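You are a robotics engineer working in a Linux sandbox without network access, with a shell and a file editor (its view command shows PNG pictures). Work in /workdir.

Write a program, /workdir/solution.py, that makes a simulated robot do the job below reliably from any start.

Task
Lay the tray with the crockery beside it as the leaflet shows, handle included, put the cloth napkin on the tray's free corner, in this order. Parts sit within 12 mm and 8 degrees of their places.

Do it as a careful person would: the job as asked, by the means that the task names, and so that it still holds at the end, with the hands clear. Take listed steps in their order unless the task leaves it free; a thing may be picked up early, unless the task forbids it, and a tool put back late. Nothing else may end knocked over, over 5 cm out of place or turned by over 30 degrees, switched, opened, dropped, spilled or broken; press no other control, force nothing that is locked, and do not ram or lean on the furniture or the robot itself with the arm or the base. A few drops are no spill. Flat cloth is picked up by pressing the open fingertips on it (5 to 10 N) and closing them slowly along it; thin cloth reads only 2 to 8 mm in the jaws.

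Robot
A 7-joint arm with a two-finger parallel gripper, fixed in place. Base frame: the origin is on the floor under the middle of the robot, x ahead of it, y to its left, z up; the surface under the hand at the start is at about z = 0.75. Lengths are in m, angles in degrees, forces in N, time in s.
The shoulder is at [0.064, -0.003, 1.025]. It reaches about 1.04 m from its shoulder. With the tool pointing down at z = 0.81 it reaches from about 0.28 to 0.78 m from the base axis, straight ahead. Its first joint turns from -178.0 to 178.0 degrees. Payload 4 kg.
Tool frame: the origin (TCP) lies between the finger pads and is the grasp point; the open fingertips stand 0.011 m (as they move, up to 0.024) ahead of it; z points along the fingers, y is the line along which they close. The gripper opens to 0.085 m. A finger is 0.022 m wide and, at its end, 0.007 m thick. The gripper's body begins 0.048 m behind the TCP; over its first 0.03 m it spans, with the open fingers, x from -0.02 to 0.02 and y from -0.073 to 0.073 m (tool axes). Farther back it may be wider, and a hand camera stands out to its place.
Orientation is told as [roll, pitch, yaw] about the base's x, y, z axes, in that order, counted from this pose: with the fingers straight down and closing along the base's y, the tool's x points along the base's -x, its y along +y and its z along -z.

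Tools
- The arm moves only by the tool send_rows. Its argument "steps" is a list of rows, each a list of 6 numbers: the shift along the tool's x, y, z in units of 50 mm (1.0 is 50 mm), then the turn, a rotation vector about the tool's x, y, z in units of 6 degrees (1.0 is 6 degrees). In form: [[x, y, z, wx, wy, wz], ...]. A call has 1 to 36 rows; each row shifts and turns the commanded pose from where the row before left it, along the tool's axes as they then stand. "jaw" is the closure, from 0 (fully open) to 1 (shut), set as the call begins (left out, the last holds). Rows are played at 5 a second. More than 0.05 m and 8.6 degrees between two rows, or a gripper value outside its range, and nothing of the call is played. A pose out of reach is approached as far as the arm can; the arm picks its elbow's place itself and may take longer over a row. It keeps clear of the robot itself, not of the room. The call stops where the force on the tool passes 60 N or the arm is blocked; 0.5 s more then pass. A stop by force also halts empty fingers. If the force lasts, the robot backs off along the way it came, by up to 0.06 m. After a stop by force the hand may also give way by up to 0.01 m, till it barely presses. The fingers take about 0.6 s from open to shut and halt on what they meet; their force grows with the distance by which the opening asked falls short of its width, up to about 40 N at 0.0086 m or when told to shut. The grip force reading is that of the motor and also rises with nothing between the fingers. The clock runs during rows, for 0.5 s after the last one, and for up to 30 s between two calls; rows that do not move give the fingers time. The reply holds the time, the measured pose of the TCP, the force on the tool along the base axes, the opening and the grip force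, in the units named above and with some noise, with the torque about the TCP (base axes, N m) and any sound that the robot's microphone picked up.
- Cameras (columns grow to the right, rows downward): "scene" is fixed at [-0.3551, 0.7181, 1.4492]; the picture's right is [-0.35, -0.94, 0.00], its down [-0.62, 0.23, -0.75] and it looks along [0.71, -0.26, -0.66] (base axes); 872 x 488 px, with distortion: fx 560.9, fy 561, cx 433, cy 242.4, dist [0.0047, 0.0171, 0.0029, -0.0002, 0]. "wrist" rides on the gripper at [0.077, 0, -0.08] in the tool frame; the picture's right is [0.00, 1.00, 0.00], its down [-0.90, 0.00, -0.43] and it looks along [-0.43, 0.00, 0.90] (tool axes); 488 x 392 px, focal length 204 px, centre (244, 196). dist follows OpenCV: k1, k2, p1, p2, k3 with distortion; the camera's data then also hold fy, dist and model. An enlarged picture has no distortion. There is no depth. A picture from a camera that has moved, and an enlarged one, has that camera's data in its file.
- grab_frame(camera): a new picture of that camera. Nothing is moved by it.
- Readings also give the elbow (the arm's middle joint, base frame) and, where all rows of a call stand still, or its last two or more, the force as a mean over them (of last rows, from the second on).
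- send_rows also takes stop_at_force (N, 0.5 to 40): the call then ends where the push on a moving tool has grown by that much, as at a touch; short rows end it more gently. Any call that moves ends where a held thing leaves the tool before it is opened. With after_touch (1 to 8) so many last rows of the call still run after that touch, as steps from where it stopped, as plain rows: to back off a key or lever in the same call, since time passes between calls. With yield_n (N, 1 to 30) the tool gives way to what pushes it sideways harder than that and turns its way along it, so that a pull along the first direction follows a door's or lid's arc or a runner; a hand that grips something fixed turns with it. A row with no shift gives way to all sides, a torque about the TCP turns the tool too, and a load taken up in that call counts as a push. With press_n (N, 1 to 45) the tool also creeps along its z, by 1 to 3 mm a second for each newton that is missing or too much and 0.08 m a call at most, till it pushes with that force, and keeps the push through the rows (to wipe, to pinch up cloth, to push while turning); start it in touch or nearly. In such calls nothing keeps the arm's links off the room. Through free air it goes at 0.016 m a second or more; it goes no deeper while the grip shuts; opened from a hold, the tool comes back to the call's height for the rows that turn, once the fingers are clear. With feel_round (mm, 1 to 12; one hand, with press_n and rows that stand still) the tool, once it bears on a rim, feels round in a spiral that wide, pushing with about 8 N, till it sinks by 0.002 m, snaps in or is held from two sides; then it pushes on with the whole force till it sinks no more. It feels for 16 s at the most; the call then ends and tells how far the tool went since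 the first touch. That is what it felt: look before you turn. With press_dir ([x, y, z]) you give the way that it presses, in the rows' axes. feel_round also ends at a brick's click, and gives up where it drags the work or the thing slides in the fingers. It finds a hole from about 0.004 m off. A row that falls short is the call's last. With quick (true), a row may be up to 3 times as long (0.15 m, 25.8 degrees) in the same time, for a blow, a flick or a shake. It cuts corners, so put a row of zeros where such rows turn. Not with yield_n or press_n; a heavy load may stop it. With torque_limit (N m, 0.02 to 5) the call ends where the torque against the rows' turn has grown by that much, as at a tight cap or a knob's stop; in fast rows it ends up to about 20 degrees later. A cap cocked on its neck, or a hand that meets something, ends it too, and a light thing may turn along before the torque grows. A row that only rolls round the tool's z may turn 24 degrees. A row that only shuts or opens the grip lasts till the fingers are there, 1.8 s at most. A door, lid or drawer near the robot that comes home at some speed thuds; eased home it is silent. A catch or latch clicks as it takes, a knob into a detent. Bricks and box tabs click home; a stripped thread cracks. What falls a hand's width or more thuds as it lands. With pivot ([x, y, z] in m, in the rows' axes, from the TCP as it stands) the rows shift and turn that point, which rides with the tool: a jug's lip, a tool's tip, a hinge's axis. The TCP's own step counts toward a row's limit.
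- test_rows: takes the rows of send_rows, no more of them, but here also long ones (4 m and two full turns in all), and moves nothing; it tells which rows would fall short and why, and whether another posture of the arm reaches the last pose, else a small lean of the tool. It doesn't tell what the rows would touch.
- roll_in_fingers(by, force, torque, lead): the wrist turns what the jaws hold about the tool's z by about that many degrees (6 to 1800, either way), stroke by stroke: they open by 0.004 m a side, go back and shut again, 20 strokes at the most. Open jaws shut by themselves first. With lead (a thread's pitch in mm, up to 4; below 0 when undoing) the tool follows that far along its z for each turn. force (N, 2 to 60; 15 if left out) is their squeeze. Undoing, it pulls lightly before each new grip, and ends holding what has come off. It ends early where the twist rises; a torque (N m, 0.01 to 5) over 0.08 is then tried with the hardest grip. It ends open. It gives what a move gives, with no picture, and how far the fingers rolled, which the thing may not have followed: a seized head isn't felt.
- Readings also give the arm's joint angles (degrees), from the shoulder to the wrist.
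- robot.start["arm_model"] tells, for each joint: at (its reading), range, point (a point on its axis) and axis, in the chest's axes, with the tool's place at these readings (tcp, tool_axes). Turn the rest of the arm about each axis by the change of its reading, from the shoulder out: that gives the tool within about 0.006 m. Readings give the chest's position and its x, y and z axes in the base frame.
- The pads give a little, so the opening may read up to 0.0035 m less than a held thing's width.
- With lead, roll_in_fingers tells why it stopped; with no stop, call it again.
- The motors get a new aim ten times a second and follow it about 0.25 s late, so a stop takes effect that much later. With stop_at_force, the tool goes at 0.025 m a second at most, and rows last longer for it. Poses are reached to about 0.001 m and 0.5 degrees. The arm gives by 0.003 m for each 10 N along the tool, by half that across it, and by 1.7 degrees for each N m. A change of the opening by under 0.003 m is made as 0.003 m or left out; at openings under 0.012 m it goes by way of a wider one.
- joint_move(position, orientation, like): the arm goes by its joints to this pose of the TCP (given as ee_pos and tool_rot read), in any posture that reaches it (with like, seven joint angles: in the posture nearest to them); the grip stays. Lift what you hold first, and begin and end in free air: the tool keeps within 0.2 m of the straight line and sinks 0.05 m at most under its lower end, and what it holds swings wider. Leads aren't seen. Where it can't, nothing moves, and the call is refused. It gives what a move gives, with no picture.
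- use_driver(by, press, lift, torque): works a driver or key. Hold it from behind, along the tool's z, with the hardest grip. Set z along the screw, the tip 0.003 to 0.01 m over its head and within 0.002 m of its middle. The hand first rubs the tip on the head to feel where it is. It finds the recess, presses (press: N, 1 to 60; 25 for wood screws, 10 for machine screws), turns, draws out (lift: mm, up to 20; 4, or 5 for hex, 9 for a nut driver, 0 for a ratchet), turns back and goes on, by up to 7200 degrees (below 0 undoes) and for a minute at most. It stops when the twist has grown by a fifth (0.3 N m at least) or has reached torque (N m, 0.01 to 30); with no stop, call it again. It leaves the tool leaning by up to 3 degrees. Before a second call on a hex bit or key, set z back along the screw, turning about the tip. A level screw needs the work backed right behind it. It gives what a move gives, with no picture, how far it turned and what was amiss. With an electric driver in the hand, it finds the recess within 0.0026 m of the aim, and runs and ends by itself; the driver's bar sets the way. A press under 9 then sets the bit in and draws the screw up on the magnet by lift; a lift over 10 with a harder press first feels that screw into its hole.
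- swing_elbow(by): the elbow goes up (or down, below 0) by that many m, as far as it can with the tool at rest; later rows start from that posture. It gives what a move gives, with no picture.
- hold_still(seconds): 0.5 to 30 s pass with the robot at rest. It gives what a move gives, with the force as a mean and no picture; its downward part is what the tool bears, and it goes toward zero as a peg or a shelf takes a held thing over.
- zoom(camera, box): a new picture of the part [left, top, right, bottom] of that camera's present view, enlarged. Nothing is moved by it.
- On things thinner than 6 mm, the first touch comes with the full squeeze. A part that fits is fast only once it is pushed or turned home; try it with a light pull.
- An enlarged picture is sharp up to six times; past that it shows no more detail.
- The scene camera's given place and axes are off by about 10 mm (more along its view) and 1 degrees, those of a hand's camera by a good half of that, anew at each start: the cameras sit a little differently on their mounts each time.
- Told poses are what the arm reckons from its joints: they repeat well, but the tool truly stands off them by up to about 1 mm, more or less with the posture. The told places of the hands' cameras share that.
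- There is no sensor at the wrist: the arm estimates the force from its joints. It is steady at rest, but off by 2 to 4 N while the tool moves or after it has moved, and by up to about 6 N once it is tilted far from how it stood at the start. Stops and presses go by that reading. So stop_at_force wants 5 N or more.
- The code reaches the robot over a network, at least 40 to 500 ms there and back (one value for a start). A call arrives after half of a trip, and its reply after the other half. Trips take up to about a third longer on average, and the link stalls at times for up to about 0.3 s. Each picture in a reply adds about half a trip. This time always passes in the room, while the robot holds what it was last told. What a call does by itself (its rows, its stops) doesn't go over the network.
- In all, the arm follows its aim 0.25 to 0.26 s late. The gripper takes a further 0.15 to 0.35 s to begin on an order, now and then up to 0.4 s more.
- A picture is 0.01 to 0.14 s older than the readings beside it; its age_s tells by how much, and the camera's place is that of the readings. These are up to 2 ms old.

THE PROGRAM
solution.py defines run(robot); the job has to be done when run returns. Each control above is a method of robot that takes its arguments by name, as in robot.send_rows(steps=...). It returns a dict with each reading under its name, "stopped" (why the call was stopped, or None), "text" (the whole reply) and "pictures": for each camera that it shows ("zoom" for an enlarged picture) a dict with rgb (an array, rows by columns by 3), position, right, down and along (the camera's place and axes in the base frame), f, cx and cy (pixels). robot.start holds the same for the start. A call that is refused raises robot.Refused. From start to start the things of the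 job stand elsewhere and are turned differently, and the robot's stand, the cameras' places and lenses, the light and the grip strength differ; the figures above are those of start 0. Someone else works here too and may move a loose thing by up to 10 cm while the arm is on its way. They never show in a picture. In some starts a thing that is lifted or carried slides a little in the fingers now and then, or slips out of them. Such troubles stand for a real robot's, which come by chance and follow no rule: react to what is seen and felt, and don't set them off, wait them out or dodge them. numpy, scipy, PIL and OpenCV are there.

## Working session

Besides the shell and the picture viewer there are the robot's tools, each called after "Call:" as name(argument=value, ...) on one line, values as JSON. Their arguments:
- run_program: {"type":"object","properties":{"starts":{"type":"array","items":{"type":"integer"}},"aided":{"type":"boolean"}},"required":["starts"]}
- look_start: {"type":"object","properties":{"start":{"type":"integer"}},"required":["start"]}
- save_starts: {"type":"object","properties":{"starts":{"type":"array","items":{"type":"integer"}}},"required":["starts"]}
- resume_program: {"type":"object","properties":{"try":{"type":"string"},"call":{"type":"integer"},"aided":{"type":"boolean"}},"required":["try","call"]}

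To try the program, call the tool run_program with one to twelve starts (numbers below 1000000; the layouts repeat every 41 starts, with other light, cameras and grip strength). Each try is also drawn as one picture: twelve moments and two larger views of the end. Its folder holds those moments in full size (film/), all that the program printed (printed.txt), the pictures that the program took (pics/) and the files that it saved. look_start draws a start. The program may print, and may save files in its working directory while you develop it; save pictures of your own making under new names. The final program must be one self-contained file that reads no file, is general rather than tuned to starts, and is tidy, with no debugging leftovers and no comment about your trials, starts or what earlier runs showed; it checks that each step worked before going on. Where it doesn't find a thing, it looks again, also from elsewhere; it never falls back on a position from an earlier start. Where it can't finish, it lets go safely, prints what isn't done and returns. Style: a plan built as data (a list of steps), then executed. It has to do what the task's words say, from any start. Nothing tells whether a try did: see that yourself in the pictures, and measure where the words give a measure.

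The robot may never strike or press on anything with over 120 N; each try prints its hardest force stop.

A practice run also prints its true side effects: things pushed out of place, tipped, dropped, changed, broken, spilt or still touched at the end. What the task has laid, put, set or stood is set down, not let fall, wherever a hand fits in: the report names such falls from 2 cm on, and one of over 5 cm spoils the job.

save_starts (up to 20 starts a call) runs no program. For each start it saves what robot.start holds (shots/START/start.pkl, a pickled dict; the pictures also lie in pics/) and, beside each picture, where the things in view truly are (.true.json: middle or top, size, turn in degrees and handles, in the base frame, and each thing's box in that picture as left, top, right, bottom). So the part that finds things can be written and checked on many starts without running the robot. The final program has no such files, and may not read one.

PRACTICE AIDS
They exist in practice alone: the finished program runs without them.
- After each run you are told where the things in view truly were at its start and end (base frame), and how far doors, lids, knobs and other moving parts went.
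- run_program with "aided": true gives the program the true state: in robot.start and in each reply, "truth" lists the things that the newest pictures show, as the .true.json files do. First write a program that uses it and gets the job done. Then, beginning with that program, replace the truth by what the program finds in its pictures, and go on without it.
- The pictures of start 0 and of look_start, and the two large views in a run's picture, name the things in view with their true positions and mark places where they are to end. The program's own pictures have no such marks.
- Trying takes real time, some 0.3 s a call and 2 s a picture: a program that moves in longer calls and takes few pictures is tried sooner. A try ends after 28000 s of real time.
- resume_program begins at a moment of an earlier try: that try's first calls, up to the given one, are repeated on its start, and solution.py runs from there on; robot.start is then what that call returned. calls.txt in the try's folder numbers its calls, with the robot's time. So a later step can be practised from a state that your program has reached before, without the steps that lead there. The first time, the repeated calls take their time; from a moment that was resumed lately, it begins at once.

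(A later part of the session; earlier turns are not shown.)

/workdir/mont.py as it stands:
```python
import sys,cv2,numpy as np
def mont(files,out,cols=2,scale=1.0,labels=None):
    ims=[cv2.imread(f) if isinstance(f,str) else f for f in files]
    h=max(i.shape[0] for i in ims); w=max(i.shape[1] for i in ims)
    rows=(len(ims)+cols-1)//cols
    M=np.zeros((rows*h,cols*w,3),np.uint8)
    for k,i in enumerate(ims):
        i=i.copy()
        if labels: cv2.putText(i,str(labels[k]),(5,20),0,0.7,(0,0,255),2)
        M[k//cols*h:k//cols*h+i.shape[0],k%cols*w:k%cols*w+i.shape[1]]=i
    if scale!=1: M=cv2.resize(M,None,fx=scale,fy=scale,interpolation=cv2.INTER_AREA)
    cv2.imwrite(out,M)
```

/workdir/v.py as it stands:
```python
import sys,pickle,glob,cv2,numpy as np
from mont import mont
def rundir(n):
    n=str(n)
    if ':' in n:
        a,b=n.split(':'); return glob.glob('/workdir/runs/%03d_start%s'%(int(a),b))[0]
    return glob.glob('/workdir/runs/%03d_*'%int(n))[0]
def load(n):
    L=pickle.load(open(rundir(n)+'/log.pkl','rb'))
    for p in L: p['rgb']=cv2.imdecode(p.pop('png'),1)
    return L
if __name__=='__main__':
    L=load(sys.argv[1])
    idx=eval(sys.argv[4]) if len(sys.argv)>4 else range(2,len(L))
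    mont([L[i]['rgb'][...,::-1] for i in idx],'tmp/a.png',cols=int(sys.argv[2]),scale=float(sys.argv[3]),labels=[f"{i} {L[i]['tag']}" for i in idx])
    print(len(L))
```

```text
truly, at the start (base frame, m): saucer middle [0.683, 0.302, 0.761], turned 129.0 degrees; coffee cup middle [0.281, 0.704, 0.784], turned 86.0 degrees; steel creamer middle [0.149, 0.553, 0.777], turned -53.0 degrees; small sugar pot middle [0.502, 0.209, 0.778], turned -61.0 degrees; cloth napkin middle [0.403, 0.322, 0.752], its own corners [[0.324, 0.33, 0.751], [0.331, 0.316, 0.753], [0.332, 0.322, 0.753], [0.33, 0.325, 0.755]], 28% lying open; tray's free corner top [0.52, 0.401, 0.754], turned -44.0 degrees; wooden tray middle [0.485, 0.483, 0.757], turned -44.0 degrees
truly, at the end (base frame, m): saucer middle [0.435, 0.531, 0.765], turned 149.0 degrees; coffee cup middle [0.443, 0.518, 0.796], turned -64.0 degrees; steel creamer middle [0.566, 0.506, 0.781], turned -42.0 degrees; small sugar pot middle [0.533, 0.411, 0.776], turned -66.0 degrees; cloth napkin middle [0.403, 0.322, 0.752], its own corners [[0.324, 0.33, 0.751], [0.331, 0.316, 0.753], [0.332, 0.322, 0.753], [0.33, 0.325, 0.755]], 28% lying open; tray's free corner top [0.516, 0.412, 0.754], turned -42.0 degrees; wooden tray middle [0.478, 0.493, 0.757], turned -42.0 degrees; leaflet middle [0.72, 0.594, 0.883], turned -41.0 degrees
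 -> [0.469, 0.176, 0.804] yaw -41.0 -> -41.0 tilt 87 @ lift sugar pot
181 carry sugar pot t=274 n=14 [0.6078, 0.4685, 0.8147] F [-0.8, -0.2, -0.7] w 0.058 g 21.6 q [46, 64, 20, 43, -21, 66, -76]  
     true pot [0.469, 0.176, 0.804] -> [0.608, 0.469, 0.805] yaw -41.0 -> -41.0 tilt 87 @ carry sugar pot
LOST sugar pot
183 down sugar pot t=276 n=4 [0.6072, 0.4677, 0.8897] F [-0.1, 0.1, -0.9] w 0.058 g 21.4 q [45, 60, 21, 37, -20, 76, -78]  
     true pot [0.607, 0.469, 0.805] -> [0.607, 0.468, 0.88] yaw -41.0 -> -41.0 tilt 87 @ down sugar pot
185 look sugar pot t=280 n=13 [0.557, 0.4258, 1.0124] F [-0.6, 0.5, 0.5] w 0.0852 g 0.1 q [44, 44, 10, 46, -7, 81, 3]  EXTRA ['heard:thud']
     true pot [0.607, 0.468, 0.88] -> [0.547, 0.392, 0.777] yaw -41.0 -> -56.0 tilt 87 @ look sugar pot
189 look sugar pot t=284 n=5 [0.4968, 0.3512, 0.9081] F [-0.7, 1.2, 0.8] w 0.0852 g 0.1 q [44, 35, 8, 84, -6, 52, 6]  
LAY sugar pot 2 off 97.3 mm 0.0 deg
MOVE sugar pot cost 1.3 lean [6. 6. 0.] -> [6. 6. 0.] turn 0 strain 0.0 0.0
194 hover sugar pot t=290 n=13 [0.5394, 0.387, 0.8902] F [-0.6, 0.9, 0.7] w 0.064 g 0.1 q [53, 45, 29, 72, -25, 60, -66]  
197 entry sugar pot t=293 n=3 [0.5386, 0.3863, 0.8461] F [-0.6, 0.5, 2.1] w 0.064 g 0.1 q [52, 48, 27, 75, -27, 54, -64]  
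201 look sugar pot t=296 n=2 [0.5379, 0.3864, 0.8894] F [-1.3, -0.1, 0.2] w 0.064 g 0.0 q [53, 45, 28, 73, -25, 59, -66]  
202 look sugar pot t=300 n=13 [0.4933, 0.3555, 0.9083] F [-0.2, 0.6, -0.2] w 0.0852 g 0.0 q [44, 35, 8, 84, -6, 53, 6]  
LAY sugar pot 3 off 96.0 mm 0.0 deg
MOVE sugar pot cost 1.3 lean [6. 6. 0.] -> [6. 6. 0.] turn 0 strain 0.0 0.0
207 hover sugar pot t=305 n=13 [0.5345, 0.3924, 0.8897] F [-0.6, 0.6, 0.4] w 0.064 g 0.0 q [54, 45, 29, 72, -25, 60, -67]  
210 entry sugar pot t=308 n=3 [0.5341, 0.3928, 0.845] F [-0.9, 1.7, 0.4] w 0.064 g 0.2 q [53, 48, 27, 75, -27, 54, -65]  
214 look sugar pot t=311 n=2 [0.5338, 0.3933, 0.8906] F [-0.5, 0.6, 0.7] w 0.064 g 0.1 q [54, 45, 29, 72, -25, 60, -67]  
215 look sugar pot t=315 n=13 [0.4894, 0.3617, 0.9073] F [0.1, 1.5, 0.9] w 0.0852 g 0.0 q [45, 35, 9, 83, -6, 53, 5]  
LAY sugar pot 4 off 94.6 mm 0.0 deg
MOVE sugar pot cost 1.3 lean [6. 6. 0.] -> [6. 6. 0.] turn 0 strain 0.0 0.0
220 hover sugar pot t=321 n=13 [0.529, 0.3999, 0.8897] F [-1.1, 0.9, 1.1] w 0.064 g 0.0 q [55, 45, 29, 72, -25, 60, -67]  
223 entry sugar pot t=324 n=3 [0.5293, 0.4001, 0.8444] F [-1.3, 0.7, 1.5] w 0.064 g 0.0 q [54, 48, 28, 75, -27, 54, -66]  
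UNFINISHED sugar pot
real 334 s

start 14: the program ran to its end; ended at 161 s after 126 calls; force stops 0; side effects: none; picture: runs/014_start14/film.png
truly, at the start (base frame, m): saucer middle [0.744, 0.294, 0.761], turned -25.0 degrees; coffee cup middle [0.349, 0.636, 0.784], turned 53.0 degrees; steel creamer middle [0.219, 0.573, 0.777], turned -24.0 degrees; small sugar pot middle [0.594, 0.161, 0.778], turned -31.0 degrees; cloth napkin middle [0.473, 0.322, 0.752], its own corners [[0.395, 0.33, 0.751], [0.401, 0.316, 0.753], [0.403, 0.322, 0.753], [0.4, 0.325, 0.755]], 28% lying open; tray's free corner top [0.591, 0.402, 0.754], turned -44.0 degrees
truly, at the end (base frame, m): saucer middle [0.515, 0.523, 0.765], turned 5.0 degrees; coffee cup middle [0.522, 0.509, 0.796], turned -65.0 degrees; steel creamer middle [0.644, 0.494, 0.781], turned -47.0 degrees; small sugar pot middle [0.682, 0.458, 0.782], turned -32.0 degrees; cloth napkin middle [0.473, 0.322, 0.752], its own corners [[0.395, 0.33, 0.751], [0.401, 0.316, 0.753], [0.403, 0.322, 0.753], [0.4, 0.325, 0.755]], 28% lying open; tray's free corner top [0.591, 0.402, 0.754], turned -44.0 degrees; wooden tray middle [0.556, 0.483, 0.757], turned -44.0 degrees
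 [0.783, 0.235, 0.495] yaw -45.0 -> -45.0 tilt 0 @ down sugar pot
     true board [0.449, 0.576, 0.494] -> [0.7, 0.318, 0.439] yaw -45.0 -> -45.0 tilt 0 @ down sugar pot
     true side [0.783, 0.235, 0.495] -> [0.815, 0.203, 0.495] yaw -45.0 -> -45.0 tilt 0 @ down sugar pot
     true board [0.7, 0.318, 0.439] -> [0.449, 0.576, 0.494] yaw -45.0 -> -45.0 tilt 0 @ down sugar pot
114 down sugar pot t=148 n=4 [0.6786, 0.4571, 0.797] F [-0.2, 2.3, 1.4] w 0.0643 g 0.0 q [52, 71, 40, 37, -26, 63, -63]  
     true pot [0.682, 0.457, 0.783] -> [0.682, 0.458, 0.782] yaw -32.0 -> -32.0 tilt 0 @ down sugar pot
     true shelf [0.727, 0.292, 0.448] -> [0.602, 0.416, 0.448] yaw 45.0 -> 45.0 tilt 0 @ down sugar pot
     true shelf [0.602, 0.416, 0.448] -> [0.665, 0.354, 0.448] yaw 45.0 -> 45.0 tilt 0 @ down sugar pot
     true shelf [0.665, 0.354, 0.448] -> [0.727, 0.292, 0.448] yaw 45.0 -> 45.0 tilt 0 @ down sugar pot
     true side [0.815, 0.203, 0.495] -> [0.783, 0.235, 0.495] yaw -45.0 -> -45.0 tilt 0 @ down sugar pot
     true board [0.449, 0.576, 0.494] -> [0.7, 0.318, 0.439] yaw -45.0 -> -45.0 tilt 0 @ down sugar pot
     true side [0.783, 0.235, 0.495] -> [0.815, 0.203, 0.495] yaw -45.0 -> -45.0 tilt 0 @ down sugar pot
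     true board [0.7, 0.318, 0.439] -> [0.449, 0.576, 0.494] yaw -45.0 -> -45.0 tilt 0 @ down sugar pot
115 down sugar pot t=150 n=7 [0.6579, 0.4593, 0.8535] F [0.0, 1.5, 0.4] w 0.0643 g 0.1 q [55, 66, 41, 40, -24, 66, -63]  
     true shelf [0.727, 0.292, 0.448] -> [0.602, 0.416, 0.448] yaw 45.0 -> 45.0 tilt 0 @ down sugar pot
     true shelf [0.602, 0.416, 0.448] -> [0.665, 0.354, 0.448] yaw 45.0 -> 45.0 tilt 0 @ down sugar pot
     true shelf [0.665, 0.354, 0.448] -> [0.727, 0.292, 0.448] yaw 45.0 -> 45.0 tilt 0 @ down sugar pot
     true side [0.815, 0.203, 0.495] -> [0.783, 0.235, 0.495] yaw -45.0 -> -45.0 tilt 0 @ down sugar pot
116 look sugar pot t=151 n=2 [0.6573, 0.4588, 0.8897] F [0.8, 1.3, 2.5] w 0.0643 g 0.1 q [54, 64, 41, 37, -23, 70, -63]  
     true shelf [0.727, 0.292, 0.448] -> [0.602, 0.416, 0.448] yaw 45.0 -> 45.0 tilt 0 @ look sugar pot
117 look sugar pot t=155 n=13 [0.6317, 0.4173, 0.9143] F [0.0, -0.3, -0.4] w 0.0852 g 0.1 q [43, 57, 23, 40, -21, 76, 9]  
LAY sugar pot 1 off 2.1 mm 0.0 deg
121 check t=158 n=7 [0.4811, 0.4088, 0.9904] F [0.8, 1.5, 1.7] w 0.0852 g 0.1 q [56, 35, 22, 69, -14, 69, 10]  
123 look napkin t=160 n=7 [0.4225, 0.2816, 0.9104] F [1.4, 2.8, 2.3] w 0.0852 g 0.1 q [55, 24, 24, 105, -14, 45, 14]  
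real 186 s

start 15: the program ran to its end; ended at 35 s after 72 calls; force stops 0; side effects: none; picture: runs/014_start15/film.png
truly, at the start (base frame, m): saucer middle [0.716, 0.294, 0.761], turned -52.0 degrees; coffee cup middle [0.331, 0.56, 0.784], turned -128.0 degrees; steel creamer middle [0.203, 0.614, 0.777], turned -61.0 degrees; small sugar pot middle [0.592, 0.161, 0.778], turned -44.0 degrees; cloth napkin middle [0.473, 0.322, 0.752], its own corners [[0.395, 0.33, 0.751], [0.401, 0.316, 0.753], [0.403, 0.322, 0.753], [0.4, 0.325, 0.755]], 28% lying open; tray's free corner top [0.591, 0.402, 0.754], turned -44.0 degrees
truly, at the end (base frame, m): saucer middle [0.516, 0.523, 0.765], turned -37.0 degrees; coffee cup middle [0.331, 0.56, 0.784], turned -128.0 degrees; steel creamer middle [0.203, 0.614, 0.777], turned -61.0 degrees; small sugar pot middle [0.592, 0.161, 0.778], turned -44.0 degrees; cloth napkin middle [0.473, 0.322, 0.752], its own corners [[0.395, 0.33, 0.751], [0.401, 0.316, 0.753], [0.403, 0.322, 0.753], [0.4, 0.325, 0.755]], 28% lying open; tray's free corner top [0.591, 0.402, 0.754], turned -44.0 degrees; wooden tray middle [0.556, 0.483, 0.757], turned -44.0 degrees; leaflet middle [0.699, 0.703, 0.883], turned -54.0 degrees
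e shoulder); short by 0.064 m and 28.0 degrees; another posture 
   TEST would fall short: row 1, 2, 3, 4, 5, 6, 7 (row 1: joint 1 at its end (1 is at the shoulder); short by 0.136 m and 21.0 degrees; another posture of the
   TEST would fall short: row 1, 2, 3, 4, 5, 6, 7 (row 1: joint 1 at its end (1 is at the shoulder); short by 0.133 m and 25.0 degrees; another posture of the
   TEST would fall short: row 1, 2, 3, 4, 5, 6, 7 (row 1: joint 1 at its end (1 is at the shoulder); short by 0.129 m and 30.0 degrees; another posture of the
   TEST would fall short: row 1, 2, 3, 4, 5, 6 (row 1: joint 1 at its end (1 is at the shoulder); short by 0.18 m and 25.0 degrees; another posture of the arm
   TEST would fall short: row 1, 2, 3, 4, 5, 6, 7, 8, 9 (row 1: joint 1 at its end (1 is at the shoulder); short by 0.063 m and 27.0 degrees; another posture 
   TEST would fall short: row 1, 2, 3, 4, 5, 6, 7 (row 1: joint 1 at its end (1 is at the shoulder); short by 0.096 m and 18.0 degrees; another posture of the
   TEST would fall short: row 1, 2, 3, 4, 5, 6, 7 (row 1: joint 1 at its end (1 is at the shoulder); short by 0.136 m and 23.0 degrees; another posture of the
   TEST would fall short: row 1, 2, 3, 4, 5, 6, 7 (row 1: joint 1 at its end (1 is at the shoulder); short by 0.134 m and 20.0 degrees; another posture of the
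   TEST would fall short: row 1, 2, 3, 4, 5, 6, 7, 8 (row 1: joint 1 at its end (1 is at the shoulder); short by 0.086 m and 25.0 degrees; another posture of 
   TEST would fall short: row 1, 2, 3, 4, 5, 6, 7 (row 1: joint 1 at its end (1 is at the shoulder); short by 0.131 m and 31.0 degrees; another posture of the
   TEST would fall short: row 1, 2, 3, 4, 5, 6, 7, 8 (row 1: joint 1 at its end (1 is at the shoulder); short by 0.084 m and 25.0 degrees; another posture of 
   TEST would fall short: row 1, 2, 3, 4, 5, 6, 7 (row 1: joint 1 at its end (1 is at the shoulder); short by 0.133 m and 24.0 degrees; another posture of the
   TEST would fall short: row 1, 2, 3, 4, 5, 6, 7, 8, 9 (row 1: joint 1 at its end (1 is at the shoulder); short by 0.064 m and 28.0 degrees; another posture 
   TEST would fall short: row 1, 2, 3, 4, 5, 6, 7 (row 1: joint 1 at its end (1 is at the shoulder); short by 0.129 m and 30.0 degrees; another posture of the
   TEST would fall short: row 1, 2, 3, 4, 5, 6, 7 (row 1: joint 1 at its end (1 is at the shoulder); short by 0.096 m and 18.0 degrees; another posture of the
UNFINISHED no clear way to move the cup
real 50 s

start 16: the program ran to its end; ended at 141 s after 117 calls; force stops 0; side effects: none; picture: runs/014_start16/film.png
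truly, at the start (base frame, m): saucer middle [0.597, 0.287, 0.761], turned -45.0 degrees; coffee cup middle [0.207, 0.685, 0.784], turned -90.0 degrees; steel creamer middle [0.078, 0.538, 0.777], turned -32.0 degrees; small sugar pot middle [0.429, 0.194, 0.778], turned -15.0 degrees; cloth napkin middle [0.332, 0.322, 0.752], its own corners [[0.253, 0.33, 0.751], [0.26, 0.316, 0.753], [0.261, 0.322, 0.753], [0.259, 0.325, 0.755]], 28% lying open; tray's free corner top [0.449, 0.402, 0.754], turned -44.0 degrees
truly, at the end (base frame, m): saucer middle [0.373, 0.522, 0.765], turned -30.0 degrees; coffee cup middle [0.379, 0.511, 0.796], turned -63.0 degrees; steel creamer middle [0.502, 0.495, 0.781], turned -44.0 degrees; small sugar pot middle [0.542, 0.457, 0.782], turned -15.0 degrees; cloth napkin middle [0.332, 0.322, 0.752], its own corners [[0.253, 0.33, 0.751], [0.26, 0.316, 0.753], [0.261, 0.322, 0.753], [0.259, 0.325, 0.755]], 28% lying open; tray's free corner top [0.449, 0.402, 0.754], turned -44.0 degrees; wooden tray middle [0.414, 0.483, 0.757], turned -44.0 degrees
.0, 0.1] w 0.0638 g 0.0 q [43, 59, -12, 47, 11, 74, -20]  
81 look creamer t=103 n=2 [0.5015, 0.4942, 0.8895] F [0.8, 0.2, 1.4] w 0.0638 g 0.1 q [44, 57, -12, 43, 10, 80, -19]  
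82 look creamer t=105 n=5 [0.4587, 0.4447, 0.914] F [0.0, -0.2, -0.6] w 0.0847 g 0.1 q [38, 41, -18, 74, 14, 59, -10]  
LAY creamer 1 off 1.3 mm 0.0 deg
86 look sugar pot t=108 n=9 [0.372, 0.1629, 0.91] F [0.1, -0.2, 1.0] w 0.0847 g 0.1 q [14, 12, -15, 122, 6, 37, -5]  
LAY sugar pot 0 off 285.2 mm 0.0 deg
MOVE sugar pot cost 0.3 lean [10. -3.  0.] -> [10. -3.  0.] turn 0 strain 0.0 0.0
91 hover sugar pot t=112 n=9 [0.4171, 0.198, 0.8898] F [-0.2, -0.4, -0.3] w 0.0638 g 0.0 q [33, 20, -1, 114, 12, 38, -58]  
94 entry sugar pot t=114 n=3 [0.4165, 0.1972, 0.8484] F [0.2, -0.1, 1.8] w 0.0638 g 0.1 q [34, 25, 0, 117, 14, 31, -61]  
97 in sugar pot t=118 n=13 [0.4272, 0.1941, 0.7889] F [-1.4, -0.5, 1.6] w 0.0638 g 0.1 q [35, 33, 3, 119, 15, 21, -62]  
98 in sugar pot t=120 n=4 [0.4273, 0.1941, 0.7899] F [-0.7, 0.7, 1.7] w 0.0452 g 34.6 q [36, 33, 3, 119, 16, 21, -63]  
99 lift sugar pot t=121 n=3 [0.4265, 0.1944, 0.8161] F [-0.1, -0.4, -1.0] w 0.0452 g 34.6 q [34, 30, 1, 118, 14, 25, -60]  
     true pot [0.43, 0.194, 0.778] -> [0.429, 0.194, 0.804] yaw -15.0 -> -15.0 tilt 1 @ lift sugar pot
101 carry sugar pot t=124 n=12 [0.5389, 0.4568, 0.815] F [-0.3, -0.9, -0.8] w 0.0452 g 34.7 q [47, 56, 0, 58, 10, 60, -67]  
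     true pot [0.429, 0.194, 0.804] -> [0.541, 0.456, 0.803] yaw -15.0 -> -15.0 tilt 0 @ carry sugar pot
103 down sugar pot t=126 n=7 [0.5395, 0.4574, 0.7941] F [-1.0, -0.6, 5.3] w 0.0452 g 34.2 q [47, 58, 0, 59, 10, 57, -68]  
     true pot [0.541, 0.456, 0.803] -> [0.542, 0.457, 0.782] yaw -15.0 -> -15.0 tilt 0 @ down sugar pot
105 down sugar pot t=129 n=4 [0.5396, 0.4574, 0.7941] F [0.1, -0.6, 0.8] w 0.0635 g 0.0 q [47, 58, 0, 59, 10, 57, -68]  
106 down sugar pot t=131 n=7 [0.5295, 0.4593, 0.8501] F [0.9, 0.1, 0.0] w 0.0635 g 0.0 q [48, 53, 0, 58, 9, 63, -67]  
107 look sugar pot t=132 n=2 [0.5294, 0.4596, 0.8907] F [-0.2, -1.1, 0.6] w 0.0635 g 0.1 q [48, 51, 0, 55, 9, 68, -66]  
108 look sugar pot t=135 n=11 [0.494, 0.4112, 0.9139] F [0.8, -0.7, 1.0] w 0.0851 g 0.0 q [33, 41, -18, 74, 14, 58, -10]  
LAY sugar pot 1 off 1.2 mm 0.0 deg
112 check t=138 n=7 [0.3483, 0.4006, 0.9901] F [0.6, -0.1, 1.2] w 0.0851 g 0.1 q [37, 24, -24, 89, 12, 60, -9]  
114 look napkin t=140 n=7 [0.2894, 0.2724, 0.9113] F [0.0, 0.5, 1.1] w 0.0851 g 0.2 q [29, 13, -23, 121, 9, 38, -9]  
real 166 s

start 17: the program ran to its end; ended at 150 s after 117 calls; force stops 0; side effects: none; picture: runs/014_start17/film.png
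truly, at the start (base frame, m): saucer middle [0.537, 0.37, 0.761], turned -65.0 degrees; coffee cup middle [0.159, 0.805, 0.784], turned 27.0 degrees; steel creamer middle [0.007, 0.682, 0.777], turned -37.0 degrees; small sugar pot middle [0.42, 0.28, 0.778], turned -48.0 degrees; cloth napkin middle [0.296, 0.428, 0.752], its own corners [[0.218, 0.436, 0.751], [0.224, 0.422, 0.753], [0.226, 0.428, 0.753], [0.224, 0.431, 0.755]], 28% lying open; tray's free corner top [0.414, 0.508, 0.754], turned -44.0 degrees
truly, at the end (base frame, m): saucer middle [0.338, 0.63, 0.765], turned -65.0 degrees; coffee cup middle [0.347, 0.618, 0.796], turned -62.0 degrees; steel creamer middle [0.468, 0.6, 0.781], turned -43.0 degrees; small sugar pot middle [0.505, 0.563, 0.782], turned -48.0 degrees; cloth napkin middle [0.296, 0.428, 0.752], its own corners [[0.218, 0.436, 0.751], [0.224, 0.422, 0.753], [0.226, 0.428, 0.753], [0.224, 0.431, 0.755]], 28% lying open; tray's free corner top [0.414, 0.508, 0.754], turned -44.0 degrees; wooden tray middle [0.379, 0.589, 0.757], turned -44.0 degrees
 F [-1.1, 0.3, -0.5] w 0.0644 g 0.1 q [57, 59, 0, 46, 3, 64, -21]  
81 look creamer t=111 n=2 [0.4578, 0.5917, 0.8905] F [-0.6, 0.8, -1.2] w 0.0644 g 0.0 q [57, 57, 0, 43, 3, 70, -20]  
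82 look creamer t=112 n=5 [0.4313, 0.5451, 0.9144] F [-0.8, 0.7, -0.4] w 0.0852 g 0.1 q [53, 48, -5, 57, 4, 66, -1]  
LAY creamer 1 off 0.8 mm -1.0 deg
86 look sugar pot t=116 n=9 [0.3692, 0.2395, 0.9096] F [0.1, 1.8, -0.6] w 0.0852 g 0.0 q [34, 16, -3, 116, 0, 39, 0]  
LAY sugar pot 0 off 295.1 mm 0.0 deg
MOVE sugar pot cost 0.3 lean [-3. 10.  0.] -> [-3. 10.  0.] turn 0 strain 0.0 0.0
91 hover sugar pot t=120 n=11 [0.4236, 0.2678, 0.8901] F [-0.2, 0.9, -0.9] w 0.0644 g 0.1 q [14, 29, -22, 102, 2, 46, 69]  
94 entry sugar pot t=122 n=3 [0.4238, 0.2676, 0.8477] F [-1.0, 1.2, -0.7] w 0.0644 g 0.0 q [14, 34, -21, 104, 3, 40, 70]  
97 in sugar pot t=126 n=12 [0.4202, 0.2776, 0.7878] F [-0.3, 1.4, -0.2] w 0.0644 g 0.1 q [18, 40, -19, 107, 5, 30, 67]  
98 in sugar pot t=128 n=4 [0.4206, 0.2778, 0.7885] F [-0.8, 0.3, 0.4] w 0.0449 g 22.5 q [18, 40, -19, 107, 5, 31, 67]  
99 lift sugar pot t=129 n=3 [0.4206, 0.2772, 0.816] F [-1.4, 1.0, -1.7] w 0.0445 g 22.9 q [17, 37, -20, 106, 5, 35, 67]  
     true pot [0.42, 0.281, 0.778] -> [0.42, 0.28, 0.805] yaw -48.0 -> -48.0 tilt 0 @ lift sugar pot
101 carry sugar pot t=133 n=12 [0.5084, 0.5607, 0.8162] F [-1.0, 1.9, -0.8] w 0.0445 g 23.1 q [43, 66, -14, 38, 5, 69, 54]  
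     true pot [0.42, 0.28, 0.805] -> [0.507, 0.564, 0.806] yaw -48.0 -> -48.0 tilt 0 @ carry sugar pot
103 down sugar pot t=135 n=7 [0.5059, 0.5602, 0.7927] F [-1.9, 1.5, 2.2] w 0.0449 g 22.6 q [43, 67, -14, 40, 5, 67, 54]  
     true pot [0.507, 0.564, 0.806] -> [0.505, 0.563, 0.782] yaw -48.0 -> -48.0 tilt 0 @ down sugar pot
105 down sugar pot t=138 n=4 [0.5059, 0.5596, 0.7903] F [-1.2, 0.7, -0.4] w 0.0647 g 0.1 q [43, 67, -14, 40, 5, 66, 54]  
106 down sugar pot t=140 n=7 [0.5083, 0.5497, 0.8498] F [-1.4, 0.1, -0.2] w 0.0647 g 0.1 q [42, 63, -15, 39, 5, 72, 54]  
107 look sugar pot t=141 n=2 [0.5082, 0.5494, 0.8894] F [-0.7, 1.1, -0.5] w 0.0647 g 0.1 q [43, 61, -15, 35, 5, 78, 54]  
108 look sugar pot t=143 n=9 [0.4666, 0.511, 0.915] F [-0.1, 1.4, 0.4] w 0.0852 g 0.0 q [50, 47, -1, 59, 1, 65, 0]  
LAY sugar pot 1 off 1.3 mm 0.0 deg
112 check t=146 n=7 [0.3214, 0.503, 0.9894] F [-0.8, 1.3, -0.9] w 0.0852 g 0.1 q [59, 31, -5, 74, 3, 65, -1]  
114 look napkin t=149 n=7 [0.2655, 0.3706, 0.9118] F [-0.2, 1.6, -0.6] w 0.0852 g 0.0 q [55, 20, -6, 110, 3, 42, -2]  
real 181 s

start 22: the program ran to its end; ended at 183 s after 139 calls; force stops 0; side effects: none; picture: runs/014_start22/film.png
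truly, at the start (base frame, m): saucer middle [0.733, -0.168, 0.761], turned -84.0 degrees; coffee cup middle [0.726, 0.374, 0.784], turned 83.0 degrees; steel creamer middle [0.568, 0.433, 0.777], turned -122.0 degrees; small sugar pot middle [0.554, -0.146, 0.778], turned -107.0 degrees; cloth napkin middle [0.562, 0.043, 0.752], its own corners [[0.513, 0.104, 0.751], [0.507, 0.09, 0.753], [0.512, 0.092, 0.753], [0.513, 0.097, 0.755]], 28% lying open; tray's free corner top [0.702, 0.016, 0.754], turned -89.0 degrees
truly, at the end (base frame, m): saucer middle [0.735, 0.153, 0.765], turned -69.0 degrees; coffee cup middle [0.732, 0.138, 0.796], turned -110.0 degrees; steel creamer middle [0.804, 0.043, 0.781], turned -89.0 degrees; small sugar pot middle [0.806, -0.01, 0.782], turned -107.0 degrees; cloth napkin middle [0.562, 0.043, 0.752], its own corners [[0.513, 0.104, 0.751], [0.507, 0.09, 0.753], [0.512, 0.092, 0.753], [0.513, 0.097, 0.755]], 28% lying open; tray's free corner top [0.702, 0.016, 0.754], turned -89.0 degrees; wooden tray middle [0.735, 0.098, 0.757], turned -89.0 degrees
-20]  
103 look creamer t=141 n=2 [0.7921, 0.0454, 0.8907] F [0.4, 0.7, 1.2] w 0.0649 g 0.1 q [2, 61, -8, 34, 10, 74, -19]  
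104 look creamer t=143 n=5 [0.7403, 0.0387, 0.9138] F [0.1, 0.3, 0.9] w 0.0853 g 0.1 q [-1, 52, -12, 49, 10, 71, -4]  
LAY creamer 1 off 1.0 mm 0.0 deg
108 look sugar pot t=147 n=9 [0.4907, -0.1279, 0.9097] F [-0.5, -0.1, -0.2] w 0.0853 g 0.1 q [-23, 22, -9, 106, 5, 43, -4]  
LAY sugar pot 0 off 285.9 mm 0.0 deg
MOVE sugar pot cost 1.6 lean [12.  5.  0.] -> [12.  5.  0.] turn 0 strain 0.0 0.0
113 hover sugar pot t=152 n=13 [0.5397, -0.1521, 0.8895] F [0.0, 0.8, 0.4] w 0.0643 g 0.0 q [-45, 34, -34, 98, 15, 42, 67]  
116 entry sugar pot t=154 n=3 [0.5383, -0.1517, 0.8468] F [-0.6, -0.3, 0.9] w 0.0643 g 0.1 q [-44, 38, -32, 101, 18, 36, 66]  
119 in sugar pot t=158 n=12 [0.5525, -0.1479, 0.7887] F [0.4, -0.1, 0.4] w 0.0643 g 0.1 q [-39, 44, -27, 101, 21, 28, 63]  
120 in sugar pot t=160 n=4 [0.5525, -0.1476, 0.7888] F [0.7, -0.3, 0.9] w 0.0462 g 41.1 q [-39, 44, -27, 101, 21, 29, 63]  
121 lift sugar pot t=161 n=3 [0.5512, -0.1471, 0.8165] F [0.5, -0.6, -1.3] w 0.0462 g 40.8 q [-41, 41, -29, 101, 19, 32, 64]  
     true pot [0.555, -0.146, 0.778] -> [0.553, -0.146, 0.806] yaw -107.0 -> -107.0 tilt 0 @ lift sugar pot
123 carry sugar pot t=164 n=12 [0.8038, -0.0126, 0.8169] F [-0.6, -0.4, -2.2] w 0.0459 g 40.6 q [-10, 66, -23, 41, 18, 62, 55]  
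     true pot [0.554, -0.146, 0.805] -> [0.806, -0.011, 0.806] yaw -107.0 -> -108.0 tilt 0 @ carry sugar pot
125 down sugar pot t=167 n=7 [0.8033, -0.0115, 0.7927] F [-2.1, 0.2, 1.8] w 0.0459 g 40.7 q [-10, 67, -23, 42, 19, 60, 55]  
     true pot [0.806, -0.011, 0.807] -> [0.806, -0.01, 0.782] yaw -108.0 -> -107.0 tilt 0 @ down sugar pot
127 down sugar pot t=170 n=4 [0.8033, -0.0115, 0.7927] F [-0.9, 0.3, -1.1] w 0.0639 g 0.1 q [-10, 67, -23, 42, 19, 60, 55]  
128 down sugar pot t=172 n=7 [0.7904, -0.0162, 0.8483] F [-0.2, -0.7, 0.2] w 0.0639 g 0.1 q [-11, 62, -24, 44, 18, 63, 55]  
129 look sugar pot t=173 n=2 [0.7902, -0.0164, 0.8899] F [1.2, -0.8, 0.9] w 0.0639 g 0.0 q [-10, 60, -24, 41, 17, 69, 56]  
130 look sugar pot t=176 n=11 [0.741, -0.0103, 0.9142] F [-0.8, -0.8, 0.7] w 0.0847 g 0.1 q [-5, 52, -10, 50, 8, 69, -3]  
LAY sugar pot 1 off 0.8 mm 0.0 deg
134 check t=179 n=7 [0.6311, 0.0872, 0.9908] F [1.0, -1.9, -0.1] w 0.0847 g 0.1 q [1, 34, -13, 70, 8, 68, -5]  
136 look napkin t=182 n=7 [0.4968, 0.0364, 0.9101] F [0.7, -1.0, 0.9] w 0.0847 g 0.0 q [-6, 22, -14, 107, 8, 42, -6]  
real 214 s
```

```bash
cd /workdir && grep -vE "true (shelf|board|side)" runs/014_start13/printed.txt | grep -E "true|LAY|LOST|STOP|EXTRA|^1[5-7][0-9] " | cut -c1-200 | head -90; echo; head -22 runs/014_start15/printed.txt | cut -c1-200
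```

```text
LAY saucer 0 off 325.7 mm 0.0 deg
     true saucer [0.683, 0.303, 0.762] -> [0.682, 0.3, 0.795] yaw 128.0 -> 129.0 tilt 15 @ lift saucer
     true saucer [0.682, 0.3, 0.795] -> [0.458, 0.526, 0.796] yaw 129.0 -> 150.0 tilt 16 @ carry saucer
     true corner [0.52, 0.401, 0.754] -> [0.516, 0.412, 0.754] yaw -44.0 -> -42.0 tilt None @ carry saucer
     true tray [0.485, 0.483, 0.757] -> [0.478, 0.493, 0.757] yaw -44.0 -> -42.0 tilt 0 @ carry saucer
     true saucer [0.458, 0.527, 0.796] -> [0.457, 0.53, 0.768] yaw 150.0 -> 149.0 tilt 4 @ down saucer
     true saucer [0.457, 0.531, 0.768] -> [0.457, 0.53, 0.765] yaw 149.0 -> 149.0 tilt 0 @ down saucer
LAY saucer 1 off 21.8 mm 0.0 deg
     true saucer [0.457, 0.531, 0.766] -> [0.458, 0.528, 0.795] yaw 149.0 -> 150.0 tilt 15 @ lift saucer
     true saucer [0.458, 0.528, 0.795] -> [0.436, 0.53, 0.797] yaw 150.0 -> 150.0 tilt 14 @ carry saucer
     true saucer [0.436, 0.529, 0.797] -> [0.435, 0.532, 0.767] yaw 150.0 -> 150.0 tilt 3 @ down saucer
     true saucer [0.435, 0.532, 0.767] -> [0.435, 0.531, 0.765] yaw 150.0 -> 149.0 tilt 0 @ down saucer
LAY saucer 2 off 0.5 mm 0.0 deg
LAY cup 0 off 221.7 mm -148.0 deg
     true cup [0.281, 0.704, 0.784] -> [0.273, 0.765, 0.784] yaw 86.0 -> 88.0 tilt 0 @ entry cup
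     true cup [0.273, 0.765, 0.784] -> [0.269, 0.793, 0.784] yaw 88.0 -> 88.0 tilt 0 @ entry cup
LAY cup 1 off 298.3 mm -150.0 deg
     true cup [0.269, 0.793, 0.784] -> [0.27, 0.796, 0.785] yaw 88.0 -> 84.0 tilt 2 @ in cup
     true cup [0.27, 0.796, 0.785] -> [0.271, 0.795, 0.823] yaw 84.0 -> 84.0 tilt 2 @ lift cup
     true cup [0.271, 0.795, 0.823] -> [0.37, 0.512, 0.827] yaw 84.0 -> -103.0 tilt 22 @ carry cup
     true cup [0.37, 0.512, 0.827] -> [0.442, 0.517, 0.823] yaw -103.0 -> -66.0 tilt 2 @ carry cup
87 down cup t=144 n=8 [0.3911, 0.5086, 0.8321] F [-0.7, -0.4, 1.0] w 0.0076 g 21.2 q [69, 59, 1, 54, 23, 78, 41] STOP stopped in row 8: the force on the tool changed by as much as was asked; the comma
     true cup [0.442, 0.517, 0.823] -> [0.442, 0.516, 0.796] yaw -66.0 -> -66.0 tilt 2 @ down cup
LAY cup 2 off 1.9 mm 2.0 deg
LAY creamer 0 off 419.3 mm 11.0 deg
     true creamer [0.149, 0.553, 0.777] -> [0.149, 0.553, 0.803] yaw -53.0 -> -54.0 tilt 1 @ lift creamer
     true creamer [0.149, 0.553, 0.803] -> [0.565, 0.506, 0.802] yaw -54.0 -> -47.0 tilt 1 @ carry creamer
     true creamer [0.565, 0.506, 0.802] -> [0.567, 0.507, 0.781] yaw -47.0 -> -47.0 tilt 0 @ down creamer
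LAY creamer 1 off 1.2 mm 6.0 deg
     true creamer [0.567, 0.506, 0.781] -> [0.567, 0.507, 0.804] yaw -48.0 -> -47.0 tilt 0 @ lift creamer
     true creamer [0.567, 0.507, 0.803] -> [0.566, 0.507, 0.804] yaw -47.0 -> -42.0 tilt 0 @ carry creamer
     true creamer [0.566, 0.506, 0.804] -> [0.566, 0.507, 0.781] yaw -42.0 -> -42.0 tilt 0 @ down creamer
LAY creamer 2 off 1.1 mm 0.0 deg
LAY sugar pot 0 off 281.9 mm 0.0 deg
152 entry sugar pot t=234 n=3 [0.4955, 0.2022, 0.8467] F [-1.3, 1.7, 1.0] w 0.064 g 0.0 q [33, 32, 15, 104, -18, 37, -52]  
155 in sugar pot t=239 n=12 [0.5011, 0.2078, 0.7875] F [-0.1, 0.6, 1.4] w 0.064 g 0.1 q [32, 39, 13, 106, -23, 29, -48]  
156 in sugar pot t=241 n=4 [0.501, 0.208, 0.7875] F [-0.6, 0.8, 1.0] w 0.0464 g 22.0 q [32, 39, 13, 106, -23, 29, -47]  
157 lift sugar pot t=243 n=3 [0.5015, 0.2078, 0.8146] F [-0.5, 1.2, 0.0] w 0.0355 g 0.0 q [32, 36, 14, 105, -21, 33, -48] STOP stopped in row 3: the held thing left the tool; the commanded pose is now
     true pot [0.502, 0.209, 0.778] -> [0.504, 0.212, 0.778] yaw -61.0 -> -60.0 tilt 0 @ lift sugar pot
     true pot [0.504, 0.212, 0.778] -> [0.505, 0.212, 0.78] yaw -60.0 -> -60.0 tilt 7 @ lift sugar pot
LOST sugar pot
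160 down sugar pot t=246 n=4 [0.5009, 0.2076, 0.8904] F [0.2, 0.8, -0.9] w 0.012 g 22.1 q [35, 29, 18, 100, -17, 45, -53]  
     true pot [0.505, 0.212, 0.78] -> [0.504, 0.212, 0.851] yaw -60.0 -> -59.0 tilt 7 @ down sugar pot
162 look sugar pot t=249 n=11 [0.446, 0.1835, 0.9815] F [0.4, 0.4, 0.7] w 0.0852 g 0.0 q [28, 14, 3, 103, -1, 54, 2]  
     true pot [0.504, 0.212, 0.85] -> [0.47, 0.177, 0.772] yaw -60.0 -> -40.0 tilt 87 @ look sugar pot
166 look sugar pot t=253 n=5 [0.4101, 0.151, 0.9046] F [0.0, 1.5, 1.1] w 0.0852 g 0.0 q [26, 15, 4, 118, -2, 37, 3]  
LAY sugar pot 1 off 324.0 mm 0.0 deg
171 hover sugar pot t=259 n=11 [0.4636, 0.1691, 0.8896] F [-2.0, 0.7, 0.5] w 0.0643 g 0.1 q [33, 24, 17, 109, -16, 41, -50]  
174 entry sugar pot t=262 n=3 [0.4628, 0.1704, 0.8405] F [-0.5, -0.5, 1.1] w 0.0643 g 0.0 q [32, 29, 16, 113, -21, 33, -46]  
177 in sugar pot t=266 n=12 [0.4688, 0.1762, 0.7813] F [-0.5, -0.1, 0.4] w 0.0643 g 0.2 q [29, 36, 11, 114, -25, 24, -42]  
178 in sugar pot t=268 n=4 [0.4689, 0.1766, 0.7818] F [-0.8, -0.9, 2.9] w 0.058 g 21.7 q [29, 36, 11, 114, -25, 24, -42]  
179 lift sugar pot t=270 n=4 [0.4685, 0.1757, 0.8138] F [-0.4, -0.2, 0.5] w 0.058 g 21.6 q [31, 32, 14, 113, -23, 29, -44]  
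     true pot [0.469, 0.177, 0.772] -> [0.469, 0.176, 0.804] yaw -41.0 -> -41.0 tilt 87 @ lift sugar pot
     true pot [0.469, 0.176, 0.804] -> [0.608, 0.469, 0.805] yaw -41.0 -> -41.0 tilt 87 @ carry sugar pot
LOST sugar pot
     true pot [0.607, 0.469, 0.805] -> [0.607, 0.468, 0.88] yaw -41.0 -> -41.0 tilt 87 @ down sugar pot
185 look sugar pot t=280 n=13 [0.557, 0.4258, 1.0124] F [-0.6, 0.5, 0.5] w 0.0852 g 0.1 q [44, 44, 10, 46, -7, 81, 3]  EXTRA ['heard:thud']
     true pot [0.607, 0.468, 0.88] -> [0.547, 0.392, 0.777] yaw -41.0 -> -56.0 tilt 87 @ look sugar pot
LAY sugar pot 2 off 97.3 mm 0.0 deg
LAY sugar pot 3 off 96.0 mm 0.0 deg
LAY sugar pot 4 off 94.6 mm 0.0 deg

NO ROUTE
2 survey t=5 n=31 [0.4815, 0.3062, 1.0383] F [-0.3, 0.9, -1.3] w 0.0851 g 0.0 q [175, -50, 91, 76, 53, 93, -42]  EXTRA ['out of reach, approached as far as the arm can:row 20 (row 20: joint 1 at its e
4 survey t=6 n=5 [0.4814, 0.3072, 1.0396] F [-0.8, 0.7, -0.6] w 0.0851 g 0.0 q [175, -50, 91, 76, 53, 93, -42]  EXTRA ['out of reach, approached as far as the arm can:row 1 (row 1: joint 1 at its end 
6 survey t=7 n=15 [0.4838, 0.3082, 1.0394] F [-0.6, -0.4, -0.4] w 0.0851 g 0.0 q [175, -50, 90, 76, 54, 92, -41]  EXTRA ['out of reach, approached as far as the arm can:row 1 (row 1: joint 1 at its en
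8 look saucer t=9 n=7 [0.6462, 0.2683, 0.9163] F [-1.2, 0.7, -1.5] w 0.0851 g 0.2 q [175, -68, 95, 63, 72, 88, -33]  EXTRA ['out of reach, approached as far as the arm can:row 6 (row 6: joint 1 at its
LAY saucer 0 off 304.9 mm 0.0 deg
   TEST would fall short: row 6, 7 (row 6: joint 1 at its end (1 is at the shoulder); short by 0.012 m and 1.0 degrees; another posture of the arm reaches the
MOVE saucer cost 1.0 lean [ 0. 50.  0.] -> [-13.  48.   0.] turn 15 strain 0.0 0.0
14 hover saucer t=12 n=11 [0.7165, 0.1881, 0.8909] F [-1.8, -0.9, -0.8] w 0.0201 g 0.0 q [152, -90, 78, 54, 52, 76, -24]  
17 entry saucer t=14 n=5 [0.7148, 0.19, 0.799] F [-2.0, 1.5, -2.4] w 0.0201 g 0.1 q [152, -98, 79, 55, 56, 72, -20]  
20 in saucer t=16 n=6 [0.7159, 0.212, 0.7813] F [-1.3, 0.5, -1.1] w 0.0201 g 0.0 q [153, -99, 80, 55, 57, 70, -21]  
21 in saucer t=18 n=4 [0.7163, 0.2118, 0.7841] F [-1.9, 0.2, 3.0] w 0.0068 g 38.9 q [153, -99, 80, 54, 56, 70, -20]  
22 lift saucer t=20 n=6 [0.7159, 0.2129, 0.8398] F [-2.7, 0.2, -3.1] w 0.0042 g 35.3 q [154, -93, 80, 55, 55, 72, -24]  
     true saucer [0.717, 0.295, 0.763] -> [0.716, 0.289, 0.797] yaw -52.0 -> -50.0 tilt 20 @ lift saucer
24 carry saucer t=23 n=12 [0.5359, 0.4434, 0.8443] F [-2.8, -0.5, -3.5] w 0.0042 g 35.2 q [168, -93, 83, 79, 60, 57, -43]  
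     true saucer [0.716, 0.289, 0.797] -> [0.517, 0.518, 0.803] yaw -50.0 -> -36.0 tilt 19 @ carry saucer
26 down saucer t=26 n=12 [0.5368, 0.4431, 0.7904] F [-0.8, -3.0, 3.3] w 0.0065 g 38.3 q [167, -98, 86, 78, 62, 54, -38]  
     true saucer [0.516, 0.519, 0.803] -> [0.516, 0.524, 0.767] yaw -36.0 -> -37.0 tilt 4 @ down saucer
28 down saucer t=28 n=4 [0.5368, 0.4427, 0.7899] F [-1.7, -0.9, -1.3] w 0.0201 g 0.1 q [167, -99, 86, 78, 62, 54, -38]  
     true saucer [0.516, 0.524, 0.767] -> [0.516, 0.523, 0.765] yaw -37.0 -> -37.0 tilt 0 @ down saucer
29 down saucer t=30 n=4 [0.541, 0.4214, 0.8053] F [-2.4, 0.4, -1.5] w 0.0201 g 0.0 q [165, -96, 85, 79, 60, 56, -38]  
30 look saucer t=31 n=3 [0.5414, 0.4218, 0.89] F [-2.6, -0.8, -0.9] w 0.0201 g 0.0 q [166, -89, 81, 78, 56, 61, -42]  
```

```bash
cd /workdir && python3 - <<'EOF'
import pickle,numpy as np
for i in range(41):
    s=pickle.load(open(f'shots/{i}/start.pkl','rb'))
    print(i,np.round(s['ee_pos'],2).tolist(),[int(q) for q in s['joint angles']],np.round(np.array(s['chest position'])+s['arm_model']['point'][1],2).tolist(),end=' | ' if i%2==0 else '\n')
print(s['arm_model'])
EOF
sed -n 6,22p runs/014_start13/printed.txt | cut -c1-190
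```

```text
0 [0.29, 0.36, 1.07] [54, 16, -4, 83, 1, 80, 121] [0.06, -0.0, 1.02] | 1 [0.38, 0.25, 1.0] [23, 17, -19, 94, 6, 68, 136] [0.06, -0.0, 1.02]
2 [0.31, 0.36, 1.09] [55, 17, 1, 77, 0, 84, 125] [0.06, -0.0, 1.02] | 3 [0.44, 0.14, 1.05] [-22, 23, -62, 88, 21, 80, 139] [0.06, -0.0, 1.02]
4 [0.45, 0.08, 1.09] [-21, 17, -44, 82, 11, 85, 156] [0.06, -0.0, 1.02] | 5 [0.44, 0.14, 1.05] [-22, 23, -62, 88, 21, 80, 139] [0.06, -0.01, 1.02]
6 [0.24, 0.39, 1.07] [63, 16, -2, 82, 0, 81, 114] [0.06, -0.0, 1.02] | 7 [0.48, 0.15, 0.99] [-10, 29, -46, 88, 21, 71, 141] [0.06, -0.01, 1.02]
8 [0.43, 0.13, 1.0] [-18, 21, -50, 98, 17, 69, 143] [0.06, -0.0, 1.02] | 9 [0.36, 0.29, 1.03] [39, 15, -5, 91, 1, 73, 134] [0.06, -0.0, 1.02]
10 [0.35, 0.3, 1.07] [43, 14, -3, 84, 0, 80, 133] [0.06, -0.0, 1.02] | 11 [0.26, 0.34, 1.01] [58, 13, -1, 97, 0, 69, 120] [0.06, -0.0, 1.02]
12 [0.46, 0.29, 1.02] [27, 27, -13, 76, 6, 77, 139] [0.06, -0.0, 1.02] | 13 [0.36, 0.29, 1.04] [37, 16, -8, 88, 2, 75, 134] [0.06, -0.0, 1.02]
14 [0.04, 0.37, 1.08] [93, 8, 0, 91, 0, 80, 86] [0.07, 0.0, 1.02] | 15 [0.46, -0.02, 1.05] [124, -44, 80, 92, 44, 95, 137] [0.06, 0.0, 1.02]
16 [0.45, 0.07, 1.03] [-33, 25, -64, 92, 23, 77, 146] [0.06, -0.0, 1.02] | 17 [-0.07, 0.37, 1.06] [74, 16, -46, 89, 12, 79, 57] [0.07, -0.0, 1.02]
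18 [0.26, 0.38, 1.03] [60, 17, -2, 87, 0, 74, 117] [0.06, -0.0, 1.02] | 19 [0.48, 0.24, 0.99] [15, 29, -22, 80, 11, 73, 140] [0.06, -0.01, 1.02]
20 [0.46, 0.08, 1.05] [-29, 25, -60, 87, 21, 80, 147] [0.06, -0.0, 1.02] | 21 [0.49, 0.08, 1.06] [-27, 30, -63, 80, 27, 85, 145] [0.06, -0.0, 1.02]
22 [0.45, -0.31, 1.07] [-24, 26, 24, 69, -10, 86, -133] [0.06, -0.01, 1.02] | 23 [0.05, 0.46, 1.01] [89, 22, -2, 85, 0, 72, 88] [0.07, -0.0, 1.02]
24 [0.31, 0.37, 1.05] [55, 19, 0, 82, 0, 77, 125] [0.06, -0.0, 1.02] | 25 [0.46, 0.02, 1.03] [-41, 25, -64, 92, 23, 77, 153] [0.06, -0.0, 1.02]
26 [-0.05, 0.43, 1.01] [89, 21, -20, 88, 7, 72, 68] [0.07, -0.0, 1.02] | 27 [0.44, 0.13, 1.05] [-24, 24, -63, 88, 21, 80, 140] [0.06, -0.0, 1.02]
28 [0.41, 0.11, 1.09] [-38, 25, -83, 88, 25, 88, 135] [0.06, -0.0, 1.02] | 29 [0.03, 0.45, 1.04] [93, 20, -1, 82, 0, 76, 85] [0.07, 0.0, 1.02]
30 [0.05, 0.37, 1.07] [91, 8, 0, 91, 0, 79, 88] [0.07, 0.0, 1.02] | 31 [0.19, 0.42, 1.07] [72, 17, 0, 81, 0, 81, 106] [0.07, -0.0, 1.02]
32 [0.35, 0.29, 1.09] [43, 14, -2, 81, 0, 84, 134] [0.06, -0.0, 1.02] | 33 [0.23, 0.4, 1.08] [68, 16, 1, 79, 0, 83, 113] [0.06, -0.0, 1.02]
34 [-0.02, 0.46, 1.06] [94, 22, -9, 75, 3, 81, 76] [0.07, 0.0, 1.02] | 35 [0.48, 0.25, 1.07] [17, 26, -22, 69, 10, 85, 140] [0.06, -0.01, 1.02]
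36 [0.16, 0.43, 1.07] [77, 18, 1, 79, 0, 82, 104] [0.07, -0.0, 1.02] | 37 [0.12, 0.4, 1.06] [81, 14, 0, 88, 0, 77, 97] [0.07, -0.0, 1.02]
38 [0.32, 0.33, 1.08] [50, 15, -2, 82, 0, 82, 127] [0.06, -0.0, 1.02] | 39 [0.16, 0.48, 0.99] [78, 27, 1, 80, 0, 71, 102] [0.07, -0.0, 1.02]
40 [0.37, 0.33, 1.04] [45, 19, -1, 83, 0, 76, 133] [0.06, -0.0, 1.02] | {'at': [45.49, 19.7, -1.52, 83.87, 0.52, 76.4, 132.98], 'range': [[-175.0, 175.0], [-126.0, 126.0], [-175.0, 175.0], [2.0, 145.0], [-175.0, 175.0], [-117.0, 117.0], [-175.0, 175.0]], 'point': [[0.06, 0.0, -0.1284], [0.0638, -0.0038, 0.0], [0.1181, 0.0423, 0.1981], [0.1631, 0.0972, 0.3962], [0.2966, 0.2499, 0.3474], [0.3666, 0.3254, 0.3226], [0.3665, 0.3256, 0.1551]], 'axis': [[0.0, 0.0, 1.0], [-0.7131, 0.7011, 0.0], [-0.2363, -0.2403, -0.9415], [-0.7304, 0.683, 0.0089], [-0.6625, -0.7115, 0.2344], [-0.7318, 0.6815, 0.0002], [-0.0003, -0.0007, 1.0]], 'slides': [False, False, False, False, False, False, False], 'tcp': [0.3666, 0.3257, 0.0131], 'tool_axes': [[-1.0, -0.0004, -0.0003], [-0.0004, 1.0, 0.0007], [0.0003, 0.0007, -1.0]]}
MOVE saucer cost 0.0 lean [ 0. 56.  0.] -> [-28.  48.   0.] turn 30 strain 0.0 0.0
13 hover saucer t=26 n=11 [0.683, 0.1955, 0.8899] F [-0.7, 1.8, -1.0] w 0.0199 g 0.0 q [-5, 60, 0, 63, -58, 76, 31]  
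16 entry saucer t=29 n=5 [0.6833, 0.195, 0.7968] F [-0.6, 0.4, -0.2] w 0.0199 g 0.1 q [-5, 68, 0, 63, -60, 72, 38]  
19 in saucer t=33 n=7 [0.683, 0.2203, 0.7785] F [0.4, -0.8, -0.6] w 0.0199 g 0.1 q [-3, 70, 0, 63, -61, 69, 39]  
20 in saucer t=35 n=4 [0.6834, 0.2195, 0.7797] F [0.1, 0.4, 1.6] w 0.0065 g 21.9 q [-4, 70, -1, 63, -61, 69, 39]  
21 lift saucer t=37 n=6 [0.6828, 0.2202, 0.8293] F [-0.7, 0.3, -4.5] w 0.004 g 18.7 q [-3, 64, 0, 64, -59, 70, 35]  
     true saucer [0.683, 0.303, 0.762] -> [0.682, 0.3, 0.795] yaw 128.0 -> 129.0 tilt 15 @ lift saucer
23 carry saucer t=42 n=14 [0.4852, 0.452, 0.8313] F [0.9, 1.8, -3.1] w 0.0043 g 19.7 q [19, 62, -6, 71, -55, 68, 38]  
     true saucer [0.682, 0.3, 0.795] -> [0.458, 0.526, 0.796] yaw 129.0 -> 150.0 tilt 16 @ carry saucer
     true corner [0.52, 0.401, 0.754] -> [0.516, 0.412, 0.754] yaw -44.0 -> -42.0 tilt None @ carry saucer
     true tray [0.485, 0.483, 0.757] -> [0.478, 0.493, 0.757] yaw -44.0 -> -42.0 tilt 0 @ carry saucer
25 down saucer t=45 n=10 [0.4862, 0.4523, 0.7875] F [1.3, -0.1, 1.2] w 0.0056 g 21.4 q [18, 67, -7, 70, -55, 67, 42]  
     true saucer [0.458, 0.527, 0.796] -> [0.457, 0.53, 0.768] yaw 150.0 -> 149.0 tilt 4 @ down saucer
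27 down saucer t=48 n=4 [0.486, 0.4528, 0.7875] F [-0.2, 2.2, -2.1] w 0.0199 g 0.1 q [18, 67, -7, 70, -55, 67, 42]  
     true saucer [0.457, 0.531, 0.768] -> [0.457, 0.53, 0.765] yaw 149.0 -> 149.0 tilt 0 @ down saucer
28 down saucer t=50 n=3 [0.4972, 0.4312, 0.8023] F [0.2, 2.6, -3.2] w 0.0199 g 0.1 q [17, 65, -6, 70, -53, 69, 41]  
29 look saucer t=51 n=3 [0.4979, 0.4313, 0.8907] F [0.0, 2.3, -3.4] w 0.0199 g 0.0 q [16, 57, -6, 70, -52, 73, 34]  
```

```bash
cd /workdir && python3 v.py 14:13 4 0.8 "range(7,15)"
```

```text
78
```

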